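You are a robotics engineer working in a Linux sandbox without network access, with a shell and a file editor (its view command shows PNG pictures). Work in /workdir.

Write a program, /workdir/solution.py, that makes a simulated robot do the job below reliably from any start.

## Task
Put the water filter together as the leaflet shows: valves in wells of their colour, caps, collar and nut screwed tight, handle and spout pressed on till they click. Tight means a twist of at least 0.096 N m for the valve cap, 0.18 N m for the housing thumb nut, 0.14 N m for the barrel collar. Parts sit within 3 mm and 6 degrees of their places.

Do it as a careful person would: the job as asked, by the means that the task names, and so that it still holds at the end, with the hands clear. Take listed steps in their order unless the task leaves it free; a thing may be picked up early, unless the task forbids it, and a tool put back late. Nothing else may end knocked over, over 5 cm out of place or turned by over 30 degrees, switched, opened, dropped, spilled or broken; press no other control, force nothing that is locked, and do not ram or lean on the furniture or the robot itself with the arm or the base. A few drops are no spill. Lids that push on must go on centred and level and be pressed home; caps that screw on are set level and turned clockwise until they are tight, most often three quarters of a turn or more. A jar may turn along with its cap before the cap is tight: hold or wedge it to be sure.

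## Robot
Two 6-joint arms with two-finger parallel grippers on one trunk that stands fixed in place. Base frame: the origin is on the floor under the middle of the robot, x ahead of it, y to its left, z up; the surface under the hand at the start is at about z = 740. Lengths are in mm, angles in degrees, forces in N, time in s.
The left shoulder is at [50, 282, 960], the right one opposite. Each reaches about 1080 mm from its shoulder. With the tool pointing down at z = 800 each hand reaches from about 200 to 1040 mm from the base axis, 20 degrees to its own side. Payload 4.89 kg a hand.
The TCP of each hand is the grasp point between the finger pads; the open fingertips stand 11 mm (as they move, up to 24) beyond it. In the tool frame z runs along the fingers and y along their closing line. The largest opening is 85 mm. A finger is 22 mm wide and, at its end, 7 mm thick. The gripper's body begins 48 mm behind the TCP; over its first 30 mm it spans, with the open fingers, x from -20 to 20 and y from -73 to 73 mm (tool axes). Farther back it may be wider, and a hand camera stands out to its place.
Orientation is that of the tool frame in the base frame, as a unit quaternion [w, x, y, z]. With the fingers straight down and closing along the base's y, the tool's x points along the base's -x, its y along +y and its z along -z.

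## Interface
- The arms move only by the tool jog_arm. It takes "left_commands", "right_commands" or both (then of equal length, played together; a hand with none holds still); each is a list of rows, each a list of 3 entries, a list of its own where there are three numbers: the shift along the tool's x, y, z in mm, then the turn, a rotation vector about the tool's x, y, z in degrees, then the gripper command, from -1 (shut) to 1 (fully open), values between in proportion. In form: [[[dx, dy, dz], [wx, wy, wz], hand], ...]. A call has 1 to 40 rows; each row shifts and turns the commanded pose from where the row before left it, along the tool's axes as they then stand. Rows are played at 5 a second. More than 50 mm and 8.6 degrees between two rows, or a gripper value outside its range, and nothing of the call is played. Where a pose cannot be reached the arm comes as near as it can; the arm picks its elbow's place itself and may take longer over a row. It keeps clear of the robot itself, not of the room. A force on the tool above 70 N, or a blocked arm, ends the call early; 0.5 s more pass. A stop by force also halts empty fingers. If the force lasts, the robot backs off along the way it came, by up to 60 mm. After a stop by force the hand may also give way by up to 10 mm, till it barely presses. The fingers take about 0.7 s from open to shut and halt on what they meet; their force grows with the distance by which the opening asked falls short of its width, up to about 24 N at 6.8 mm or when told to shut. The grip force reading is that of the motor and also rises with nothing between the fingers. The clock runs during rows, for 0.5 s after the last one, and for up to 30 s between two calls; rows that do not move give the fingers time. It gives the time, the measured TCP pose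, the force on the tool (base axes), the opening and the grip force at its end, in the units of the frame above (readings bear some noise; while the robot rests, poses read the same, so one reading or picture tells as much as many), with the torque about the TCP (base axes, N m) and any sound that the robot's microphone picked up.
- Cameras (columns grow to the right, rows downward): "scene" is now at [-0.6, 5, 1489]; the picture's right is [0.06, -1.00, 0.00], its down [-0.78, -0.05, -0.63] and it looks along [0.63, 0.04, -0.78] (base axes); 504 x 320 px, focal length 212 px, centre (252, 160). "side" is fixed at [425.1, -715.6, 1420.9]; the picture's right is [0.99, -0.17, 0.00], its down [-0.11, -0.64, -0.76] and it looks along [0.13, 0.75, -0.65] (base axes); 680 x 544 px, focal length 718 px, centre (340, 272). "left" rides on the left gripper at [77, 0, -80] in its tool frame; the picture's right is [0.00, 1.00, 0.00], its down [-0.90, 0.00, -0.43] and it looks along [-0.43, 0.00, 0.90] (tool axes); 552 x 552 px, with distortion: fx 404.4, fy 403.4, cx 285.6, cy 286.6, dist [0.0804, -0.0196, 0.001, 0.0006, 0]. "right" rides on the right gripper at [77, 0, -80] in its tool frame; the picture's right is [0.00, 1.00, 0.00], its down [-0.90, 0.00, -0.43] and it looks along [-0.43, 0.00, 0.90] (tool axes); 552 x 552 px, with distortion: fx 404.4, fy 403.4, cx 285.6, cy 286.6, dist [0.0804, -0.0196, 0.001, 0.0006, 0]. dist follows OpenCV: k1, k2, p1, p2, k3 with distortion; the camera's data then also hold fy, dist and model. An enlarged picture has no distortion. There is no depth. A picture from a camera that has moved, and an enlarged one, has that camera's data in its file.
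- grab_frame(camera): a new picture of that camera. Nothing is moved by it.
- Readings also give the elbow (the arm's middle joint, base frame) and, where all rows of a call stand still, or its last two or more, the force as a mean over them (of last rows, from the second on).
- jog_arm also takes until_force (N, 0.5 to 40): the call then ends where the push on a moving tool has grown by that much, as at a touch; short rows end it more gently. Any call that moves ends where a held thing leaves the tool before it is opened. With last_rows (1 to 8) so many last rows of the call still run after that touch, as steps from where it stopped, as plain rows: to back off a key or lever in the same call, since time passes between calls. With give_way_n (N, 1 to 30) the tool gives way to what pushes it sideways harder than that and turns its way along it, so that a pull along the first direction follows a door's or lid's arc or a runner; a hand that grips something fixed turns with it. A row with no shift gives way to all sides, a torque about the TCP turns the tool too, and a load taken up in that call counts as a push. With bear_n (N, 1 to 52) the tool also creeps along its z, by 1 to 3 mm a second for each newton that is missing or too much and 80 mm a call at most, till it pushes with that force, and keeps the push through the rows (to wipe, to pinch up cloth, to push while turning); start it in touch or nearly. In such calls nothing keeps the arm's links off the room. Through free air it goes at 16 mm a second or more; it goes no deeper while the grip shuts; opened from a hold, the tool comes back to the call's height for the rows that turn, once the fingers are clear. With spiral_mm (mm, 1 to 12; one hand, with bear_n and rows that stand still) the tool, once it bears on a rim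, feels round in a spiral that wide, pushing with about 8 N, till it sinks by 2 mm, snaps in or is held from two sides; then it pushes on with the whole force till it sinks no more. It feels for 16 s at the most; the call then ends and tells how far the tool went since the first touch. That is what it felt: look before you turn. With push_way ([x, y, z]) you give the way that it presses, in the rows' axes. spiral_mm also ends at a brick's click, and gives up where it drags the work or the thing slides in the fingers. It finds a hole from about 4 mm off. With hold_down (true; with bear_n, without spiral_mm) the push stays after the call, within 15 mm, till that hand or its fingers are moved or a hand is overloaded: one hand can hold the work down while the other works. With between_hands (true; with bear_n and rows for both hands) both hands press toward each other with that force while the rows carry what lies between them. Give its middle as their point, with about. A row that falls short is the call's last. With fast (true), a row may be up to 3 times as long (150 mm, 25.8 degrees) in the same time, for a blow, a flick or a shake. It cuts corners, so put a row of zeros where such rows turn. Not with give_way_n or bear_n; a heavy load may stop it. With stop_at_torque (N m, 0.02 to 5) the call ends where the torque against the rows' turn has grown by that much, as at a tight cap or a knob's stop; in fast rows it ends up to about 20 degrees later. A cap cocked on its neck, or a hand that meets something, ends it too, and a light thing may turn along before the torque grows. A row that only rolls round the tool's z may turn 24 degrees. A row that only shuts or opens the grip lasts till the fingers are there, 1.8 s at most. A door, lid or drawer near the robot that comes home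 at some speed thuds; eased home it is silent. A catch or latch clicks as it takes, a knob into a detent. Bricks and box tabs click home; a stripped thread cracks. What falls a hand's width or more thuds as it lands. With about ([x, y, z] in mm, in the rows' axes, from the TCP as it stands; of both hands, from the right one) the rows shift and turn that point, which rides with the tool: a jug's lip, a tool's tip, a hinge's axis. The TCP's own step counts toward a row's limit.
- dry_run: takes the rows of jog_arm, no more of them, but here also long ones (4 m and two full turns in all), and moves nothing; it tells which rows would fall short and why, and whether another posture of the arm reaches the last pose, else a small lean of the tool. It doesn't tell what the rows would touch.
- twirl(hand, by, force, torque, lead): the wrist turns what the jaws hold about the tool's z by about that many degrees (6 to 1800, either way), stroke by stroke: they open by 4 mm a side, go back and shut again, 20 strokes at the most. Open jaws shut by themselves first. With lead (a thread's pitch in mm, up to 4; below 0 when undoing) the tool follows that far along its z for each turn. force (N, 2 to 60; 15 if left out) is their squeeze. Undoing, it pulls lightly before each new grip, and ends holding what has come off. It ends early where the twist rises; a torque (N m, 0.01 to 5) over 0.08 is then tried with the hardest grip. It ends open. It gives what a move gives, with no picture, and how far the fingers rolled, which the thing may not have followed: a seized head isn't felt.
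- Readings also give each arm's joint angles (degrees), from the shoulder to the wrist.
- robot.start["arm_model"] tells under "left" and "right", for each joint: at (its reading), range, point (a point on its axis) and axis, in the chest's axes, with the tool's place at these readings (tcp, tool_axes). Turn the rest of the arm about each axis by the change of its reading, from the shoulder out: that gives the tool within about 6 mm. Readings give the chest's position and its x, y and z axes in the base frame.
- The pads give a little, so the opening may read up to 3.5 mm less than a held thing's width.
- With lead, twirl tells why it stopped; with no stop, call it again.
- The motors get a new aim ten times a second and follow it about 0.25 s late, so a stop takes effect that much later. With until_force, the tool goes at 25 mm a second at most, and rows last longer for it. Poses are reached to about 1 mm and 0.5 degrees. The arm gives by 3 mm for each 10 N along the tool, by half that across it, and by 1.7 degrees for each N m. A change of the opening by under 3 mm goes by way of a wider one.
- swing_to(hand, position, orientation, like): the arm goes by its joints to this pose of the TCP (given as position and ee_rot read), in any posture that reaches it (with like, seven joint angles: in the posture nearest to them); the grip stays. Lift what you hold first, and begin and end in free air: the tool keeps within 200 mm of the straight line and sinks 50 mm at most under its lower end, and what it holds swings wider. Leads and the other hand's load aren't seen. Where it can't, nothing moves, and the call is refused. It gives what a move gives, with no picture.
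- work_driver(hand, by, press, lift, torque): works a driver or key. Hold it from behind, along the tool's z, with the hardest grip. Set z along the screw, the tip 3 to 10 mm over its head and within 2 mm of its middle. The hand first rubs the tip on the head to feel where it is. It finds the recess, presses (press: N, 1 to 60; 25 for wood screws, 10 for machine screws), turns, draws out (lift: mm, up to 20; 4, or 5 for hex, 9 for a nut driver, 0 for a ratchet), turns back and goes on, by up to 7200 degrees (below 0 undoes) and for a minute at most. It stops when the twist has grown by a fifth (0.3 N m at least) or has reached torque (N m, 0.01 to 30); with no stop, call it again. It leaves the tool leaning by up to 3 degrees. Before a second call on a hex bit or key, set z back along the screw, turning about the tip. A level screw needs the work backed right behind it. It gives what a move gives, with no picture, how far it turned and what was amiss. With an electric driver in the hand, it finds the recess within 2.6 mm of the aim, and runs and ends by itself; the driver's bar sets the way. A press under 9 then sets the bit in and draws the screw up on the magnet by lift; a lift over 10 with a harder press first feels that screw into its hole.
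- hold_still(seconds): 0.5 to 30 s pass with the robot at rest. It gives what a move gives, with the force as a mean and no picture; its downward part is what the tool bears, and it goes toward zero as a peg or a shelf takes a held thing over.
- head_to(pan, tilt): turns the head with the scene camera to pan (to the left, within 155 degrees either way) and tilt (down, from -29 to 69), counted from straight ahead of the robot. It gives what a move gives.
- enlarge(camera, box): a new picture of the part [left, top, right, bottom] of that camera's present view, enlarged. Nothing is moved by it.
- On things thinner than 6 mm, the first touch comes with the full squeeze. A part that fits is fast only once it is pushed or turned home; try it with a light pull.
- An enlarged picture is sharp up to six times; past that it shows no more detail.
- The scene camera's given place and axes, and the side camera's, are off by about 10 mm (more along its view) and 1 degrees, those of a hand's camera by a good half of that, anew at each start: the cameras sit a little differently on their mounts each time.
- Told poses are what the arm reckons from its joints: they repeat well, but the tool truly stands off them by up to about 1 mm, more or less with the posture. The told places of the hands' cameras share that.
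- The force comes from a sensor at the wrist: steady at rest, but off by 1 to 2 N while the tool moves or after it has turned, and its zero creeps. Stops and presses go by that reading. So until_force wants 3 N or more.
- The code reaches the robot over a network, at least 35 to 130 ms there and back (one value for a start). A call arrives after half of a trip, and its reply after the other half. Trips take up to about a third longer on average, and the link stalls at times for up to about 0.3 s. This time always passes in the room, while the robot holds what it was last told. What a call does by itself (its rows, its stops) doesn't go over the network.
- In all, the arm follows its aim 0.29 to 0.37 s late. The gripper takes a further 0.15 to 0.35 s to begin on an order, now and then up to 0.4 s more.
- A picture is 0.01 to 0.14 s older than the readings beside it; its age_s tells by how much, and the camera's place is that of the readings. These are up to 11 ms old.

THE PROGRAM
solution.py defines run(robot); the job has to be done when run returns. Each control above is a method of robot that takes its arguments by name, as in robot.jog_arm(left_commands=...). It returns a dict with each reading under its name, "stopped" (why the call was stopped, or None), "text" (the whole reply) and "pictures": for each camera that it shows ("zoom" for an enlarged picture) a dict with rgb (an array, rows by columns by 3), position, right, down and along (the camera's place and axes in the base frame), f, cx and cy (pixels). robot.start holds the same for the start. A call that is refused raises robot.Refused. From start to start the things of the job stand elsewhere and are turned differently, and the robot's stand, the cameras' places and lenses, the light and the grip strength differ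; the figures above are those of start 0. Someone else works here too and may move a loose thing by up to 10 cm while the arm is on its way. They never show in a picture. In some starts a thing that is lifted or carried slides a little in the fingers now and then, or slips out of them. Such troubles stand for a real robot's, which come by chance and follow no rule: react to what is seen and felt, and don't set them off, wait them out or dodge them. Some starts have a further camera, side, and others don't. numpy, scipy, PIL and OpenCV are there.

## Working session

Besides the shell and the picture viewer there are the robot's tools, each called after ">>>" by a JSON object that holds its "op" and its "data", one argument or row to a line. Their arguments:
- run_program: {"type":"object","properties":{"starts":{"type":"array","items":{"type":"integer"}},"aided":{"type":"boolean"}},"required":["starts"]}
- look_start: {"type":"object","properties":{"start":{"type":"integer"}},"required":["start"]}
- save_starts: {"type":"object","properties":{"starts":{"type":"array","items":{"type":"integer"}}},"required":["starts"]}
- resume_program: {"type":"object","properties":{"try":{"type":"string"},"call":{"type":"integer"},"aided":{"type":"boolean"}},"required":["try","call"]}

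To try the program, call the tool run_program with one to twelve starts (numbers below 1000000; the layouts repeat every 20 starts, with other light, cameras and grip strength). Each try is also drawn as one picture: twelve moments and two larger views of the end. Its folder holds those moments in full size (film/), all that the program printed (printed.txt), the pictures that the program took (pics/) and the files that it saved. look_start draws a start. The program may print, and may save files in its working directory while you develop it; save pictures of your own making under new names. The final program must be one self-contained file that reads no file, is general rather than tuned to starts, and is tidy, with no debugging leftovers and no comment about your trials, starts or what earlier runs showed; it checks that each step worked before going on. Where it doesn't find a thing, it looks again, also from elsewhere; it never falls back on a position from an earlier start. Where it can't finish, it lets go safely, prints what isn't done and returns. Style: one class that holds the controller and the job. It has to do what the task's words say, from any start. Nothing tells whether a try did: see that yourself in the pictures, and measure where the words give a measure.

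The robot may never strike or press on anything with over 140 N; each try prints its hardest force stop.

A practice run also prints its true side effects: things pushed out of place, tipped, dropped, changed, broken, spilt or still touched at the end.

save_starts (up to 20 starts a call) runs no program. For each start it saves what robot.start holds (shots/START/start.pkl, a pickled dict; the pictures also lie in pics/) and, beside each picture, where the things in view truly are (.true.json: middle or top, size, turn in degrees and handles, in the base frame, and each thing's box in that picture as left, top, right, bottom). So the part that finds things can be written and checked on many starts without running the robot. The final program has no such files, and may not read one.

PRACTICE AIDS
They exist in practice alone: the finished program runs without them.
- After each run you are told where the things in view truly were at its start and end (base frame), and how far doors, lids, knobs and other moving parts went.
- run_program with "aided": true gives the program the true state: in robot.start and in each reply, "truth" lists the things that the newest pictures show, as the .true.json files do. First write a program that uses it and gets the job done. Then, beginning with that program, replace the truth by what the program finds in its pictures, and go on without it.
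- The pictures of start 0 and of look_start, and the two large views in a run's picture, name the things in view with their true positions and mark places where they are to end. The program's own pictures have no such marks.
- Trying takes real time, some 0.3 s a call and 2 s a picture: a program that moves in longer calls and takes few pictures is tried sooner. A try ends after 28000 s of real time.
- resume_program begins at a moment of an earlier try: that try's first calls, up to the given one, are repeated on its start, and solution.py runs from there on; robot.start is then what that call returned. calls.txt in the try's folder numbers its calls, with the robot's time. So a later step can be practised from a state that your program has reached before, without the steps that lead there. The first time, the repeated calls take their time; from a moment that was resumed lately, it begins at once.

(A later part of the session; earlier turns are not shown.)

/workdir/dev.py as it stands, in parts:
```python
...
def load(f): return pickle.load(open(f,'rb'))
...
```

View /workdir/v/m.png

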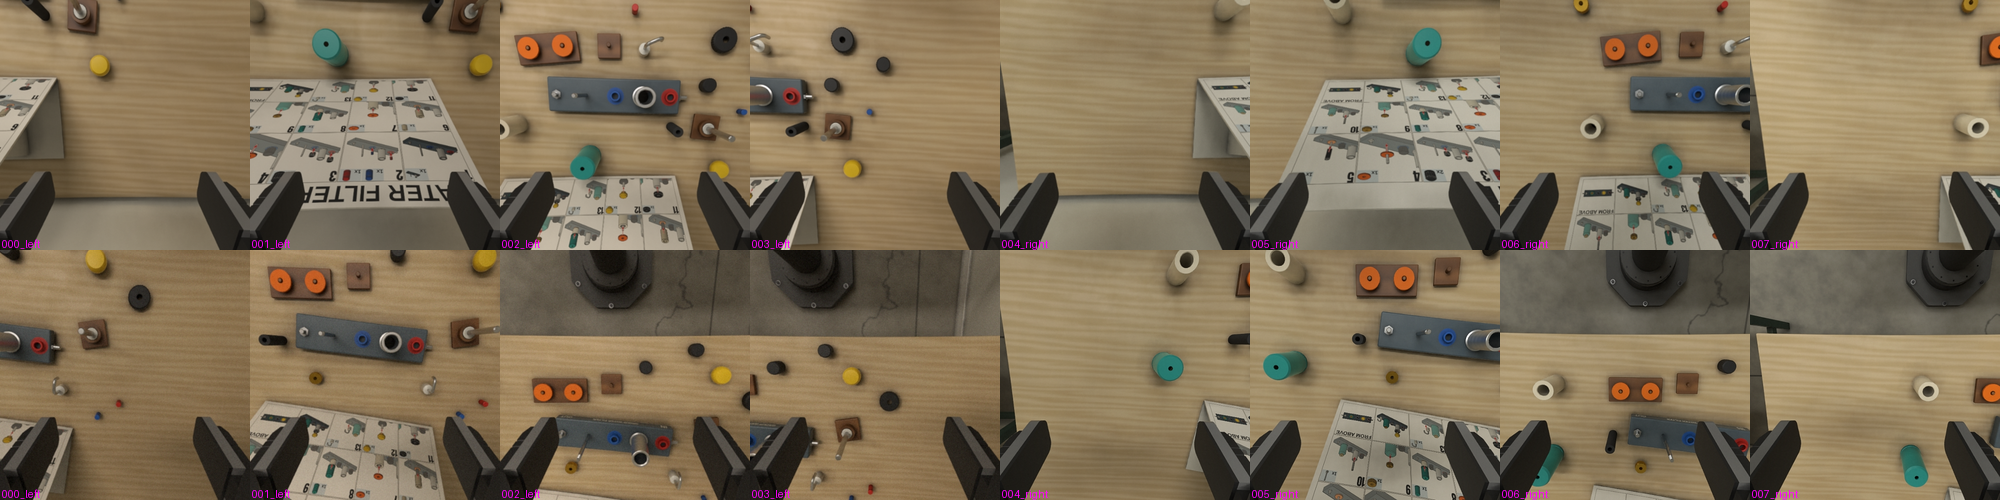

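```bash
cd /workdir && ls && cat src/a_geom.py src/b_parts.py
```

```text
ba.py
dev.py
lib0.py
main.py
mech.py
mechlib.py
mont.py
pics
runs
shapefit.py
shots
solution.py
src
start0
v
x5.npy
x5b.npy
from types import SimpleNamespace as Bag

import cv2
import numpy as np
from scipy.spatial.transform import Rotation

# ---------------------------------------------------------------- geometry


def spin(vector):
    """Rotation matrix of a rotation vector in degrees."""
    return cv2.Rodrigues(np.radians(np.array(vector, float)))[0]


def frame(position=(0, 0, 0), axes=None):
    pose = np.eye(4)
    pose[:3, 3] = position
    if axes is not None:
        pose[:3, :3] = axes
    return pose


def upright(x, y, z, yaw=0.0):
    return frame((x, y, z), spin((0, 0, yaw)))


def inverse(pose):
    return frame(-pose[:3, :3].T @ pose[:3, 3], pose[:3, :3].T)


def carry(pose, points):
    return np.asarray(points, float) @ pose[:3, :3].T + pose[:3, 3]


def unit(vectors):
    return vectors / (np.linalg.norm(vectors, axis=-1, keepdims=True) + 1e-12)


def wrap(angle):
    return (angle + 180.0) % 360.0 - 180.0


def gap(a, b):
    """Distance of two places as seen from above."""
    return float(np.hypot(a[0] - b[0], a[1] - b[1]))


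# ---------------------------------------------------------------- the things of the job
# Lengths in mm. A turned body is a profile of (radius, height) pairs; the filter base's frame has
# its origin on the table under the blue well and its x toward the outlet.

TABLE = 740.0
DECK = 25.6


def shape(*lathes, tubes=()):
    return Bag(lathes=list(lathes), tubes=list(tubes))


def turned(*profile, tubes=()):
    """A body closed at both ends."""
    return shape((0, [(0, profile[0][1]), *profile, (0, profile[-1][1])]), tubes=tubes)


def bend(x, z, radius, first, last):
    return [(x + radius * np.cos(a), 0, z + radius * np.sin(a)) for a in np.radians(np.linspace(first, last, 16))]


SPOUT_TUBE = np.array([(0, 0, z) for z in range(28, 45)] + bend(13, 45.3, 13, 180, 90)
                      + [(x, 0, 58.3) for x in range(14, 23)] + bend(23.7, 48.3, 10, 90, 0)
                      + [(33.7, 0, z) for z in range(47, 40, -1)], float)
WELL = [(18.6, DECK), (10.45, DECK), (10.45, DECK + 9.4), (6.9, DECK + 9.3), (6.9, DECK)]
BARREL = [(22.15, DECK + 3.9), (19, DECK + 3.9), (19, DECK + 74), (18.1, DECK + 75), (14.85, DECK + 75),
          (13.2, DECK + 73.4), (0, DECK + 73.4)]
ROD = [(3.95, DECK), (3.95, DECK + 96), (2.9, DECK + 97.3), (0, DECK + 97.3)]
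NIPPLE = [(5, DECK + 4), (5, DECK + 16.8), (4.2, DECK + 17.8), (0, DECK + 17.8)]
SITES = {"red well": (-120.1, WELL), "barrel": (-60.05, BARREL), "blue well": (0, WELL), "rod": (64.05, ROD),
         "nipple": (127.15, NIPPLE)}
BASE = shape(*SITES.values())


def kind(body, radius, height, width, hold, foot=0.0):
    """Width is what the fingers span, hold the fingertips' height on the part, foot its stand's height."""
    return Bag(shape=body, radius=radius, height=height, width=width, hold=hold, foot=foot)


VALVE = turned((6.45, 0.8), (6.45, 21.1), (5.5, 22))
KINDS = {
    "blue valve": kind(VALVE, 6.5, 22, 13, 11.5),
    "red valve": kind(VALVE, 6.5, 22, 13, 11.5),
    "valve cap": kind(turned((15.05, 0), (15.05, 24.3), (13.05, 26.3)), 15.5, 27, 31, 11),
    "seal": kind(turned((21.05, 0.3), (21.05, 4.6), (5.35, 5), (4.5, 4.2)), 21, 5, 42, -1.5, 17.8),
    "carbon core": kind(turned((10.95, 0), (10.95, 69.3), (4.5, 68.8)), 11, 69.5, 22, 42),
    "ceramic element": kind(turned((21, 0), (21, 69.6), (12.95, 70), (11.65, 69)), 21, 70, 42, 42),
    "filter housing": kind(turned((26.7, 0), (26.7, 4.7), (25.95, 5.2), (25.95, 80.2), (22.95, 83.7),
                                  (4.3, 83.7)), 26.7, 84, 52, 54),
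    "housing thumb nut": kind(turned((14.5, 4.3), (14.5, 13.9), (14.03, 14.9), (4.3, 14.9)), 15, 15, 30, 3.5),
    "piston": kind(turned((13, 1), (13, 15.3), (6, 15.7), (6, 110.8), (4.45, 112.2)), 13, 112, 12, 84, 10),
    "barrel collar": kind(turned((23.8, 0), (24.05, 15), (22, 17), (6.6, 17)), 24.5, 17, 49, 3),
    "pump handle": kind(turned((11, 0), (11, 12), (20, 13), (21, 15.8), (21, 25), (17, 31.1)), 21, 33, 42, 11),
    "spout": kind(turned((11.5, 0), (11.5, 22.3), tubes=[(3.5, SPOUT_TUBE)]), 11.5, 62, 23, 6),
}
```

```bash
cd /workdir && cat src/c_edges.py && cat mech.py && cat dev.py mont.py
```

```text
# ---------------------------------------------------------------- fitting shapes to pictures


def make_view(picture):
    """A picture freed of distortion, with the place that its camera is told to have."""
    rgb = np.asarray(picture["rgb"], np.float32)
    f, cx, cy = picture["f"], picture["cx"] - 0.5, picture["cy"] - 0.5
    if picture.get("dist") is not None:
        lens = np.array([[f, 0, cx], [0, picture.get("fy", f), cy], [0, 0, 1]])
        ideal = np.array([[f, 0, cx], [0, f, cy], [0, 0, 1]])
        maps = cv2.initUndistortRectifyMap(lens, np.array(picture["dist"], float), None, ideal,
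                                           rgb.shape[1::-1], cv2.CV_32FC1)
        rgb = cv2.remap(rgb, *maps, cv2.INTER_CUBIC, borderMode=cv2.BORDER_REPLICATE).clip(0, 255)
    axes = Rotation.from_matrix(np.c_[picture["right"], picture["down"], picture["along"]]).as_matrix()
    told = frame(picture["position"], axes)
    return Bag(rgb=rgb, f=f, centre=np.array([cx, cy]), told=told, pose=told,
               free=np.ones(rgb.shape[:2], np.uint8))


def project(view, points):
    """Pixels of points given in the camera's frame."""
    return view.centre + view.f * points[..., :2] / np.maximum(points[..., 2:], 1.0)


def lookup(image, pixels, smooth=True):
    """Values of an image at pixels of any array shape; zero outside of it."""
    flat = pixels.reshape(-1, 2).astype(np.float32)
    grid = np.resize(flat, (len(flat) // 1024 + 1, 1024, 2))
    found = cv2.remap(image, grid, None, cv2.INTER_LINEAR if smooth else cv2.INTER_NEAREST)
    return found.reshape((-1,) + image.shape[2:])[:len(flat)].reshape(pixels.shape[:-1] + image.shape[2:])


def unhidden(shape, points, eye):
    """Which points are not behind a turned body of the shape, seen from the eye."""
    cones = np.array([(x, *a, *b) for x, profile in shape.lathes for a, b in zip(profile, profile[1:])], float)
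    x, r0, z0, r1, z1 = cones.T
    z1 = np.where(z1 == z0, z0 + 1e-3, z1)
    ray = unit(eye - points)
    px, py, pz = points[:, :1] - x, points[:, 1:2], points[:, 2:]
    dx, dy, dz = ray[:, :1], ray[:, 1:2], ray[:, 2:]
    slope = (r1 - r0) / (z1 - z0)
    radius = r0 + slope * (pz - z0)
    a = dx ** 2 + dy ** 2 - (slope * dz) ** 2 + 1e-12
    b = px * dx + py * dy - radius * slope * dz
    square = b ** 2 - a * (px ** 2 + py ** 2 - radius ** 2)
    hit = np.zeros(square.shape, bool)
    for sign in (-1, 1):
        way = (-b + sign * np.sqrt(np.maximum(square, 0))) / a
        share = (pz + way * dz - z0) / (z1 - z0)
        hit |= (square > 0) & (way > 0.3) & (share >= 0) & (share <= 1)
    return ~hit.any(1)


def outline(shape, eye, step):
    """Points and directions of the edges that a shape shows to an eye, in the shape's frame."""
    points, ways = [], []
    for x, profile in shape.lathes:
        for r, z in set(profile):
            if r > 0:
                angle = np.linspace(0, 2 * np.pi, max(12, int(6.3 * r / step)), endpoint=False)
                points.append(np.c_[x + r * np.cos(angle), r * np.sin(angle), z + 0 * angle])
                ways.append(np.c_[-np.sin(angle), np.cos(angle), 0 * angle])
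        far, bearing = np.hypot(eye[0] - x, eye[1]), np.arctan2(eye[1], eye[0] - x)
        for (r0, z0), (r1, z1) in zip(profile, profile[1:]):
            level = r0 + (r1 - r0) * (eye[2] - z0) / max(z1 - z0, 1e-6)
            if z1 - z0 > 2 and abs(level) < far:
                for angle in bearing + np.arccos(level / far) * np.array([-1, 1]):
                    low, high = (np.array([x + r * np.cos(angle), r * np.sin(angle), z])
                                 for r, z in ((r0, z0), (r1, z1)))
                    count = max(1, int((z1 - z0) * far / np.hypot(far, eye[2] - z0) / step))
                    points.append(low + np.outer((np.arange(count) + 0.5) / count, high - low))
                    ways.append(np.tile(unit(high - low), (count, 1)))
    for radius, path in shape.tubes:
        middle, way = (path[1:] + path[:-1]) / 2, unit(np.diff(path, axis=0))
        side = radius * unit(np.cross(way, eye - middle))
        points += [middle + side, middle - side]
        ways += [way, way]
    points, ways = np.vstack(points), np.vstack(ways)
    seen = unhidden(shape, points, eye)
    return points[seen], ways[seen]


def edges_in(view, shape, pose):
    """Visible edge points of a shape at a pose in the camera's frame, their pixels and normals."""
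    eye = inverse(pose)[:3, 3]
    points, ways = outline(shape, eye, max(0.7, 1.5 * np.linalg.norm(eye) / view.f))
    pixels = project(view, carry(pose, points))
    along = unit(project(view, carry(pose, points + 0.1 * ways)) - pixels)
    inside = ((pixels > 5) & (pixels < np.array(view.free.shape[::-1]) - 6)).all(1)
    keep = inside & (lookup(view.free, pixels, False) > 0)
    return Bag(points=points[keep], pixels=pixels[keep], normals=along[keep][:, ::-1] * [1, -1],
               share=keep.mean() if len(keep) else 0.0)


def contrast(before, after):
    """Strength of the step between two colours, weighted up in the dark."""
    return np.linalg.norm(after - before, axis=-1) / np.sqrt((after + before).mean(-1) / 2 + 12)


def crossings(view, edges, reach):
    """Offsets along each normal of the four strongest steps in colour (far off where there is none)."""
    offsets = np.arange(-reach - 1.5, reach + 1.6, 0.5)
    line = edges.pixels[:, None] + offsets[:, None] * edges.normals[:, None]
    beside = edges.normals[:, None, ::-1] * [1, -1]
    colour = sum(lookup(view.rgb, line + k * beside) for k in (-1.2, 0, 1.2)) / 3
    power = contrast(colour[:, :-4], colour[:, 4:])
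    left, middle, right = power[:, :-2], power[:, 1:-1], power[:, 2:]
    around = cv2.dilate(middle, np.ones((1, 11), np.uint8))
    peak = (middle >= left) & (middle > right) & (middle > 1.0) & (middle > 0.3 * around)
    place = offsets[3:-3] + 0.25 * (left - right) / np.minimum(left - 2 * middle + right, -1e-6)
    best = np.argsort(-middle * peak, axis=1)[:, :4]
    return (np.take_along_axis(np.where(peak, place, 99.0), best, 1),
            np.take_along_axis(np.minimum(middle / 3.0, 1.0), best, 1))


def fit(sights, start, leeway, reaches=(4, 2.5), mean=None):
    """Parameters that lay the shapes' edges on the pictures' edges.

    Each sight is (view, shape, function from the parameters to the shape's pose in the camera's
    frame). Leeway is how far each parameter may be expected to lie from its mean.
    """
    x, leeway = np.array(start, float), np.array(leeway, float)
    mean = x.copy() if mean is None else np.array(mean, float)
    result = Bag(x=x, match=0.0, share=0.0, spread=leeway)
    for reach in reaches:
        slopes, places, powers, shares = [], [], [], []
        for view, shape, pose_of in sights:
            edges = edges_in(view, shape, pose_of(x))
            shares.append(edges.share)
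            if len(edges.points) < 8:
                continue
            moved = [project(view, carry(pose_of(x + 0.01 * e), edges.points)) for e in np.eye(len(x))]
            slopes.append(np.stack([((m - edges.pixels) * edges.normals).sum(1) / 0.01 for m in moved], 1))
            place, power = crossings(view, edges, reach)
            places.append(place)
            powers.append(power)
        if not slopes:
            return result
        slope, place, power = np.vstack(slopes), np.vstack(places), np.vstack(powers)
        change, rows = np.zeros(len(x)), np.arange(len(slope))
        for scale in np.geomspace(reach / 2, 0.5, 8):
            miss = place - (slope @ change)[:, None]
            weights = power / (1 + (miss / scale) ** 2) ** 2
            pick = weights.argmax(1)
            weight = 2.0 * weights[rows, pick]
            normal = slope.T @ (slope * weight[:, None]) + np.diag(leeway ** -2)
            change = np.linalg.solve(normal, slope.T @ (weight * place[rows, pick]) + (mean - x) / leeway ** 2)
        x = x + change
        result = Bag(x=x, match=float((np.abs(miss).min(1) < 0.9).mean()), share=float(np.mean(shares)),
                     spread=np.sqrt(np.diag(np.linalg.inv(normal))))
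    return result


def edge_scores(view, shape, poses):
    """How well the picture bears out the shape's edges at each of some poses close to the first."""
    edges = edges_in(view, shape, poses[0])
    if len(edges.points) < 8:
        return np.zeros(len(poses))
    some = slice(None, None, len(edges.points) // 150 + 1)
    poses = np.asarray(poses)
    pixels = project(view, edges.points[some] @ poses[:, :3, :3].transpose(0, 2, 1) + poses[:, None, :3, 3])
    side = 1.3 * edges.normals[some]
    power = contrast(lookup(view.rgb, pixels - side), lookup(view.rgb, pixels + side))
    return (power ** 2 / (power ** 2 + 5.0)).mean(1)


import pickle
SHOULDER={'left':(60,420),'right':(60,-420)}
DOWN=np.diag([-1.,1,-1])
def tips(w): return -32.95+np.sqrt(57.15**2-(w/2-5.5)**2)
def tool(p,yaw,pitch=0): return frame(p,spin((0,0,yaw))@spin((0,pitch,0))@DOWN)
class J:
    def __init__(s,robot):
        s.robot=robot;s.now=dict(robot.start);s.opening={h:85. for h in SHOULDER}
        s.mount={h:inverse(s.pose(h))@make_view(robot.start['pictures'][h]).told for h in SHOULDER}
        s.n=0
    def call(s,name,**k):
        r=getattr(s.robot,name)(**k);s.now.update(r);return r
    def pose(s,h):
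        w,x,y,z=s.now[h+'_ee_rot'];return frame(s.now[h+'_position'],Rotation.from_quat([x,y,z,w]).as_matrix())
    def jog(s,h,steps,**k):
        g=float(np.clip(s.opening[h]/42.5-1,-1,1))
        rows=[[[float(v) for v in a],[float(v) for v in b],g] for a,b in steps]
        for i in range(0,len(rows),40):
            r=s.call('jog_arm',**{h+'_commands':rows[i:i+40]},**k)
            if r['stopped']: break
        return r
    def move(s,h,goal,speed=36,**k):
        A=s.pose(h);d=goal[:3,3]-A[:3,3];rv=np.degrees(Rotation.from_matrix(A[:3,:3].T@goal[:3,:3]).as_rotvec())
        n=int(max(np.linalg.norm(d)/speed,np.linalg.norm(rv)/8.3))+2
        w=np.ones(n);w[[0,-1]]=.5;w/=w.sum();R=A[:3,:3];st=[]
        for a in w: st.append((R.T@d*a,rv*a));R=R@spin(rv*a)
        r=s.jog(h,st+[((0,0,0),(0,0,0))]*2,**k)
        if r['stopped']: print('MOVE',r['stopped'])
    def grip(s,h,w): s.opening[h]=w;return s.jog(h,[((0,0,0),(0,0,0))]*2)
    def see(s,h,P=None,name=''):
        if P is None: pic=s.call('grab_frame',camera=h)['pictures'][h]
        else:
            p=s.robot.start['pictures'][h];uv=project(Bag(f=p['f'],centre=np.array([p['cx'],p['cy']])),carry(inverse(s.pose(h)@s.mount[h]),P))
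            lo,hi=uv.min(0),uv.max(0);w=int(min(max(max(hi-lo),100),550));lo=np.clip((lo+hi)/2-w/2,0,551-w).astype(int)
            pic=s.call('enlarge',camera=h,box=[int(lo[0]),int(lo[1]),int(lo[0]+w),int(lo[1]+w)])['pictures']['zoom']
        v=make_view(pic);v.tool=s.pose(h);v.pose=v.tool@s.mount[h]
        pickle.dump(dict(pic,tool=v.tool,pose=v.pose,width=s.now[h+'_gripper_width'],truth=s.now.get('truth')),open(f'{s.n:03}_{name}.pkl','wb'));s.n+=1
        return v
    def say(s,h,t,r):
        extra=[l for l in r['text'].split('\n') if not l.startswith(('left','right','chest','head','time','truth'))]
        print('   ',t,r['time_s'],carry(inverse(s.base),r[h+'_position']),r[h+'_force'],r[h+'_ft_torque'],r[h+'_gripper_width'],r[h+'_grip_force'],'j6',r[h+'_joint angles'][-1],extra)
def cube(P,r): return np.array(P)+r*np.array([[a,b,c] for a in(-1,1) for b in(-1,1) for c in(-1,1)])
def run(robot):
    np.set_printoptions(precision=2,suppress=True,linewidth=200)
    s=J(robot);T={}
    for t in robot.start['truth']: T.setdefault(t['name'],[]).append(t)
    t=T['filter base'][0];B=upright(*t['centre'][:2],740,t['yaw'])@frame((6.5,0,0));byaw=t['yaw']
    park=lambda h:s.move(h,tool((400,SHOULDER[h][1]*1.15,1090),0))
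    for h in SHOULDER: park(h)
    bases={}
    for h in SHOULDER:
        V=[];hd=-25 if h=='left' else 25
        for yaw,pitch,z in [(0,20,1050),(80,0,930),(0,0,930),(-80,0,930),(-80,0,1050)]:
            s.move(h,tool((B[0,3],B[1,3],z),hd+yaw,pitch));V.append(s.see(h,name='cal'))
        fn=lambda v:lambda q:inverse(v.pose@frame(q[:3],spin(q[3:6])))@upright(*q[6:])
        r=fit([(v,BASE,fn(v)) for v in V],[0]*6+[B[0,3],B[1,3],740,byaw],[5,5,5,.6,.6,.6,3,3,.03,2],(16,12,8,6,4,3,2.5))
        print(h,r.x,r.match);s.mount[h]=s.mount[h]@frame(r.x[:3],spin(r.x[3:6]));bases[h]=upright(*r.x[6:]);byaw=r.x[9]
        park(h)
    D=DECK
    CORE=[(10.95,D+5),(10.95,D+74.3)]+ROD[1:]
    steps=[('blue valve','blue well',D+10,D),('red valve','red well',D+10,D),('valve cap','blue well',D+22,D),('valve cap','red well',D+22,D),
      ('seal','rod',D+97.3,D+34),('carbon core','rod',D+97.3,D+5),('ceramic element','rod',D+97.3,D+5),('seal','rod',D+97.3,D+75),('filter housing','rod',D+97.3,D),
      ('housing thumb nut','rod',D+97.3,D+84),('piston','barrel',D+75,D),('barrel collar','barrel',D+114,D+62),('pump handle','barrel',D+114,D+95),('spout','nipple',D+18,D+4)]
    last=None
    for name,site,entry,seat in steps:
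        t=T[name].pop();K=KINDS[name];P=np.array([*t['centre'][:2],740+K.foot]);py=t['yaw']
        if name=='spout': P-=13.3*spin((0,0,py))[:,0]
        goal=carry(B,(SITES[site][0],0,0))
        h=min(SHOULDER,key=lambda h:max(gap(P,SHOULDER[h]),gap(goal,SHOULDER[h])))
        if last and last!=h: park(last)
        last=h;s.base=bases[h];goal=carry(s.base,(SITES[site][0],0,0))
        yaw=0
        if name=='seal': yaw=90 if h=='right' else -90
        if name=='spout': yaw=wrap(py+180)
        s.opening[h]=85
        s.move(h,tool((P[0],P[1],960),yaw));s.move(h,tool(P+(0,0,K.height+70),yaw))
        v=s.see(h,cube(P+(0,0,K.height/2),max(K.radius,K.height/2)),name+'_pick')
        r=fit([(v,K.shape,lambda q:inverse(v.pose)@upright(*q))],[*P,py],[3,3,.02,3],(16,10,6,4,3))
        r2=fit([(v,K.shape,lambda q:inverse(v.pose)@upright(*q))],r.x,[3,3,3,3],(4,3))
        print(name,h,'pick',r.x-[*P,py],round(r.match,2),'free',r2.x-r.x,round(r2.match,2));P=r.x[:3];py=r.x[3]
        s.opening[h]=K.width+16
        s.move(h,tool(P+(0,0,K.height+30),yaw));s.move(h,tool(P+(0,0,K.hold+tips(K.width)),yaw),until_force=8)
        s.say(h,'grip',s.grip(h,0))
        held=inverse(s.pose(h))@upright(*P,py)
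        s.move(h,frame((0,0,25))@s.pose(h),8);A=s.pose(h);A[2,3]=740+165+held[2,3];s.move(h,A)
        yaw=wrap(byaw+(40 if site=='red well' else 140))
        if site in('rod','barrel'): yaw=wrap(byaw+140)
        if name=='spout': yaw=wrap(byaw+180)
        def at(z,off=0):
            G=tool((0,0,0),yaw);G[:3,3]=goal+(0,0,z)-G[:3,:3]@(held[:3,3]+(off,0,0));return G
        s.move(h,at(165));s.move(h,at(entry+22,K.radius*.8))
        v=s.see(h,np.vstack([cube(goal+(0,0,entry-8),18),carry(s.pose(h)@held,cube((0,0,K.height/2),np.array([K.radius,K.radius,K.height/2])))]),name+'_held')
        fh=lambda q:frame(q[:3])@frame((0,0,15))@frame(axes=spin((q[3],q[4],0)))@frame((0,0,-15))@held
        r=fit([(v,K.shape,lambda q:inverse(s.mount[h])@fh(q))],[0]*5,[1,1,.02,.05,.05],(14,10,6,4,3))
        r2=fit([(v,K.shape,lambda q:inverse(s.mount[h])@fh(q))],r.x,[1,1,2,2,2],(6,4,3))
        print('    held',held[:3,3],r.x,round(r.match,2),'free',r2.x,round(r2.match,2))
        held=fh(r.x)
        prof=SITES[site][1]
        if name in('barrel collar','pump handle'): prof=prof[:-1]+[(6,D+73.4),(6,D+110.8),(4.45,D+112.2),(0,D+112.2)]
        if site=='rod' and seat>D+40 or name in('filter housing','ceramic element'): prof=[(3.95,D+84)]+prof[1:]
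        S=shape((0,prof))
        r=fit([(v,S,lambda q:inverse(v.pose)@frame(q))],goal,[2,2,.02],(14,10,6,4,3))
        r2=fit([(v,S,lambda q:inverse(v.pose)@frame(q))],r.x,[2,2,2],(4,3))
        print('    goal',r.x-goal,round(r.match,2),'free',r2.x-goal,round(r2.match,2))
        goal=r.x
        s.move(h,at(entry+12));s.move(h,at(entry+3),5)
        print('    miss',s.pose(h)[:3,3]-at(entry+3)[:3,3])
        bottom=lambda:round((s.pose(h)@held)[2,3]-740-D,1)
        r=s.jog(h,[((0,0,1),(0,0,0))]*int(entry+3-seat+(0 if seat==D+34 else 4)),until_force=4)
        s.say(h,f'down {bottom()}',r)
        if name in('valve cap','housing thumb nut','barrel collar'):
            for i in range(4):
                r=s.call('twirl',hand=h,by=900 if i else 60,force=15,torque={'valve cap':.15,'housing thumb nut':.26,'barrel collar':.21}[name],lead=2)
                s.say(h,f'twirl {bottom()}',r)
                if r['stopped']: break
        if name in('pump handle','spout'):
            for f in (10,20,30,40):
                r=s.jog(h,[((0,0,0),(0,0,0))]*8,bear_n=f);s.say(h,f'press {f} {bottom()}',r)
                if 'click' in r['text']: break
        s.say(h,'open',s.grip(h,K.width+12))
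        A=s.pose(h);A[2,3]=max(740+entry+70,A[2,3]+60);s.move(h,A,15)
        s.see(h,name=name+'_done')
        for t in s.now['truth']:
            if t['name'] in(name,'filter base'): print('    truth',t['name'],carry(inverse(s.base),t['centre']),t['yaw'],t['tilt'],t['foot_top_z'])
        A[2,3]=960;s.move(h,A)
    park(h)
import pickle,glob,sys
from PIL import Image
import numpy as np, cv2
np.set_printoptions(precision=2,suppress=True,linewidth=170)
def load(f): return pickle.load(open(f,'rb'))
def draw(G,view,items,size=500,crop=True):
    px=np.vstack([G['edges_in'](view,s,p).pixels for s,p in items]+[np.zeros((0,2))])
    H,W=view.rgb.shape[:2]
    if crop and len(px):
        lo,hi=px.min(0)-15,px.max(0)+15;c=(lo+hi)/2;w=max(hi-lo);lo=c-w/2
    else: lo=np.zeros(2);w=max(H,W)
    k=size/w
    im=cv2.warpAffine(view.rgb,np.array([[k,0,-lo[0]*k],[0,k,-lo[1]*k]]),(size,size),flags=cv2.INTER_CUBIC)
    im=(255*(im.clip(0,255)/255)**.75).astype(np.uint8)
    for q in (px-lo)*k: cv2.circle(im,(int(q[0]*16),int(q[1]*16)),10,(255,0,255),-1,cv2.LINE_AA,4)
    return im
def sheet(ims,cols,out='v/m.png'):
    h=max(i.shape[0] for i in ims);w=max(i.shape[1] for i in ims)
    S=np.zeros((h*((len(ims)+cols-1)//cols),w*cols,3),np.uint8)
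    for i,m in enumerate(ims): S[h*(i//cols):h*(i//cols)+m.shape[0],w*(i%cols):w*(i%cols)+m.shape[1]]=m
    Image.fromarray(S).save(out)
def plane(G,view,o,ex,ey,xr,yr,k,grid=10):
    xs=np.arange(xr[0],xr[1],1/k);ys=np.arange(yr[1],yr[0],-1/k)
    P=np.array(o)+xs[None,:,None]*np.array(ex)+ys[:,None,None]*np.array(ey)
    im=G['lookup'](view.rgb,G['project'](view,G['carry'](G['inverse'](view.pose),P)))
    im=(255*(im.clip(0,255)/255)**.75).astype(np.uint8)
    ov=im.copy()
    for x in range(int(np.ceil(xr[0]/grid)*grid),int(xr[1]),grid):
        u=int(round((x-xr[0])*k));cv2.line(ov,(u,0),(u,9999),(255,255,255),1);
    for y in range(int(np.ceil(yr[0]/grid)*grid),int(yr[1]),grid):
        u=int(round((yr[1]-y)*k));cv2.line(ov,(0,u),(9999,u),(255,255,255),1)
    im=cv2.addWeighted(im,.7,ov,.3,0)
    for x in range(int(np.ceil(xr[0]/grid)*grid),int(xr[1]),grid): cv2.putText(im,str(x),(int((x-xr[0])*k)+1,10),0,.35,(0,0,0))
    for y in range(int(np.ceil(yr[0]/grid)*grid),int(yr[1]),grid): cv2.putText(im,str(y),(1,int((yr[1]-y)*k)-1),0,.35,(0,0,0))
    return im
import sys,pickle,glob
from PIL import Image,ImageDraw
out,cols,size,rot=sys.argv[1],int(sys.argv[2]),int(sys.argv[3]),int(sys.argv[4])
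fs=sys.argv[5:]
W=Image.new('RGB',(cols*size,size*((len(fs)+cols-1)//cols)))
for i,f in enumerate(fs):
    im=Image.fromarray(pickle.load(open(f,'rb'))['rgb']) if f.endswith('pkl') else Image.open(f).convert('RGB')
    im=im.rotate(rot); k=size/max(im.size); im=im.resize((int(im.size[0]*k),int(im.size[1]*k)),Image.LANCZOS)
    ImageDraw.Draw(im).text((2,im.size[1]-12),f.split('/')[-1][:-4],fill=(255,0,255))
    W.paste(im,(size*(i%cols),size*(i//cols)))
W.save(out)
```

View /workdir/start0/pics/000_scene.png

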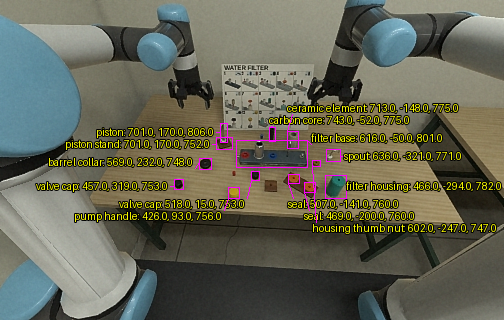

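```bash
cd /workdir && ls runs runs/007_start0 runs/006_start5 && python mont.py v/m.png 4 450 0 runs/007_start0/00*.pkl && python -c "
import pickle
t=pickle.load(open('runs/007_start0/truth.pk','rb'))
for x in t: print(x)
"
```

```text
runs:
002_start5
003_start5
004_start5
005_start5
006_start5
007_start0
007_start11
007_start19
007_start3
007_start7
007_start8

runs/006_start5:
000_cal.pkl
001_cal.pkl
002_cal.pkl
003_cal.pkl
004_cal.pkl
005_cal.pkl
006_cal.pkl
007_cal.pkl
008_cal.pkl
009_cal.pkl
010_blue valve_pick.pkl
011_blue valve_held.pkl
012_blue valve_done.pkl
013_red valve_pick.pkl
014_red valve_held.pkl
015_red valve_done.pkl
016_valve cap_pick.pkl
017_valve cap_held.pkl
018_valve cap_done.pkl
019_valve cap_pick.pkl
020_valve cap_held.pkl
021_valve cap_done.pkl
022_seal_pick.pkl
023_seal_held.pkl
024_seal_done.pkl
025_carbon core_pick.pkl
026_carbon core_held.pkl
027_carbon core_done.pkl
028_ceramic element_pick.pkl
029_ceramic element_held.pkl
030_ceramic element_done.pkl
031_seal_pick.pkl
032_seal_held.pkl
033_seal_done.pkl
034_filter housing_pick.pkl
035_filter housing_held.pkl
036_filter housing_done.pkl
037_housing thumb nut_pick.pkl
038_housing thumb nut_held.pkl
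039_housing thumb nut_done.pkl
040_piston_pick.pkl
041_piston_held.pkl
042_piston_done.pkl
043_barrel collar_pick.pkl
044_barrel collar_held.pkl
045_barrel collar_done.pkl
046_pump handle_pick.pkl
047_pump handle_held.pkl
048_pump handle_done.pkl
049_spout_pick.pkl
050_spout_held.pkl
051_spout_done.pkl
calls.txt
film
film.png
pics
printed.txt
solution.py

runs/007_start0:
000_left.pkl
001_left.pkl
002_left.pkl
003_left.pkl
004_right.pkl
005_right.pkl
006_right.pkl
007_right.pkl
calls.txt
film
film.png
pics
printed.txt
solution.py
truth.pk
{'name': 'filter base', 'centre': [616.0, -50.0, 801.0], 'size': [308.0, 75.0, 123.0], 'yaw': -89.0, 'tilt': 0, 'foot_top_z': [740.0, 863.0]}
{'name': 'red valve', 'centre': [523.0, 103.0, 751.0], 'size': [13.0, 13.0, 22.0], 'yaw': -133.0, 'tilt': 0, 'foot_top_z': [740.0, 762.0]}
{'name': 'blue valve', 'centre': [749.0, -7.0, 751.0], 'size': [13.0, 13.0, 22.0], 'yaw': -108.0, 'tilt': 0, 'foot_top_z': [740.0, 762.0]}
{'name': 'seal', 'centre': [507.0, -141.0, 760.0], 'size': [42.0, 42.0, 5.0], 'yaw': -123.0, 'tilt': 0, 'foot_top_z': [758.0, 763.0]}
{'name': 'seal', 'centre': [469.0, -200.0, 760.0], 'size': [42.0, 42.0, 5.0], 'yaw': -123.0, 'tilt': 0, 'foot_top_z': [758.0, 763.0]}
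{'name': 'carbon core', 'centre': [743.0, -52.0, 775.0], 'size': [22.0, 22.0, 70.0], 'yaw': 64.0, 'tilt': 0, 'foot_top_z': [740.0, 809.0]}
{'name': 'ceramic element', 'centre': [713.0, -148.0, 775.0], 'size': [42.0, 42.0, 70.0], 'yaw': -143.0, 'tilt': 0, 'foot_top_z': [740.0, 810.0]}
{'name': 'filter housing', 'centre': [466.0, -294.0, 782.0], 'size': [53.0, 53.0, 84.0], 'yaw': -79.0, 'tilt': 0, 'foot_top_z': [740.0, 823.0]}
{'name': 'piston', 'centre': [701.0, 170.0, 806.0], 'size': [26.0, 26.0, 112.0], 'yaw': -65.0, 'tilt': 0, 'foot_top_z': [750.0, 862.0]}
{'name': 'valve cap', 'centre': [457.0, 319.0, 753.0], 'size': [31.0, 31.0, 27.0], 'yaw': -60.0, 'tilt': 0, 'foot_top_z': [740.0, 767.0]}
{'name': 'valve cap', 'centre': [518.0, 15.0, 753.0], 'size': [31.0, 31.0, 27.0], 'yaw': 80.0, 'tilt': 0, 'foot_top_z': [740.0, 767.0]}
{'name': 'housing thumb nut', 'centre': [602.0, -247.0, 747.0], 'size': [30.0, 30.0, 15.0], 'yaw': -63.0, 'tilt': 0, 'foot_top_z': [740.0, 755.0]}
{'name': 'barrel collar', 'centre': [569.0, 232.0, 748.0], 'size': [49.0, 49.0, 17.0], 'yaw': -54.0, 'tilt': 0, 'foot_top_z': [740.0, 757.0]}
{'name': 'pump handle', 'centre': [426.0, 93.0, 756.0], 'size': [42.0, 42.0, 33.0], 'yaw': -54.0, 'tilt': 0, 'foot_top_z': [740.0, 773.0]}
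{'name': 'spout', 'centre': [636.0, -321.0, 771.0], 'size': [50.0, 23.0, 62.0], 'yaw': -77.0, 'tilt': 0, 'foot_top_z': [740.0, 802.0]}
{'name': 'piston stand', 'centre': [701.0, 170.0, 752.0], 'size': [60.0, 60.0, 24.0], 'yaw': -65.0, 'tilt': 0, 'foot_top_z': [740.0, 764.0]}
```

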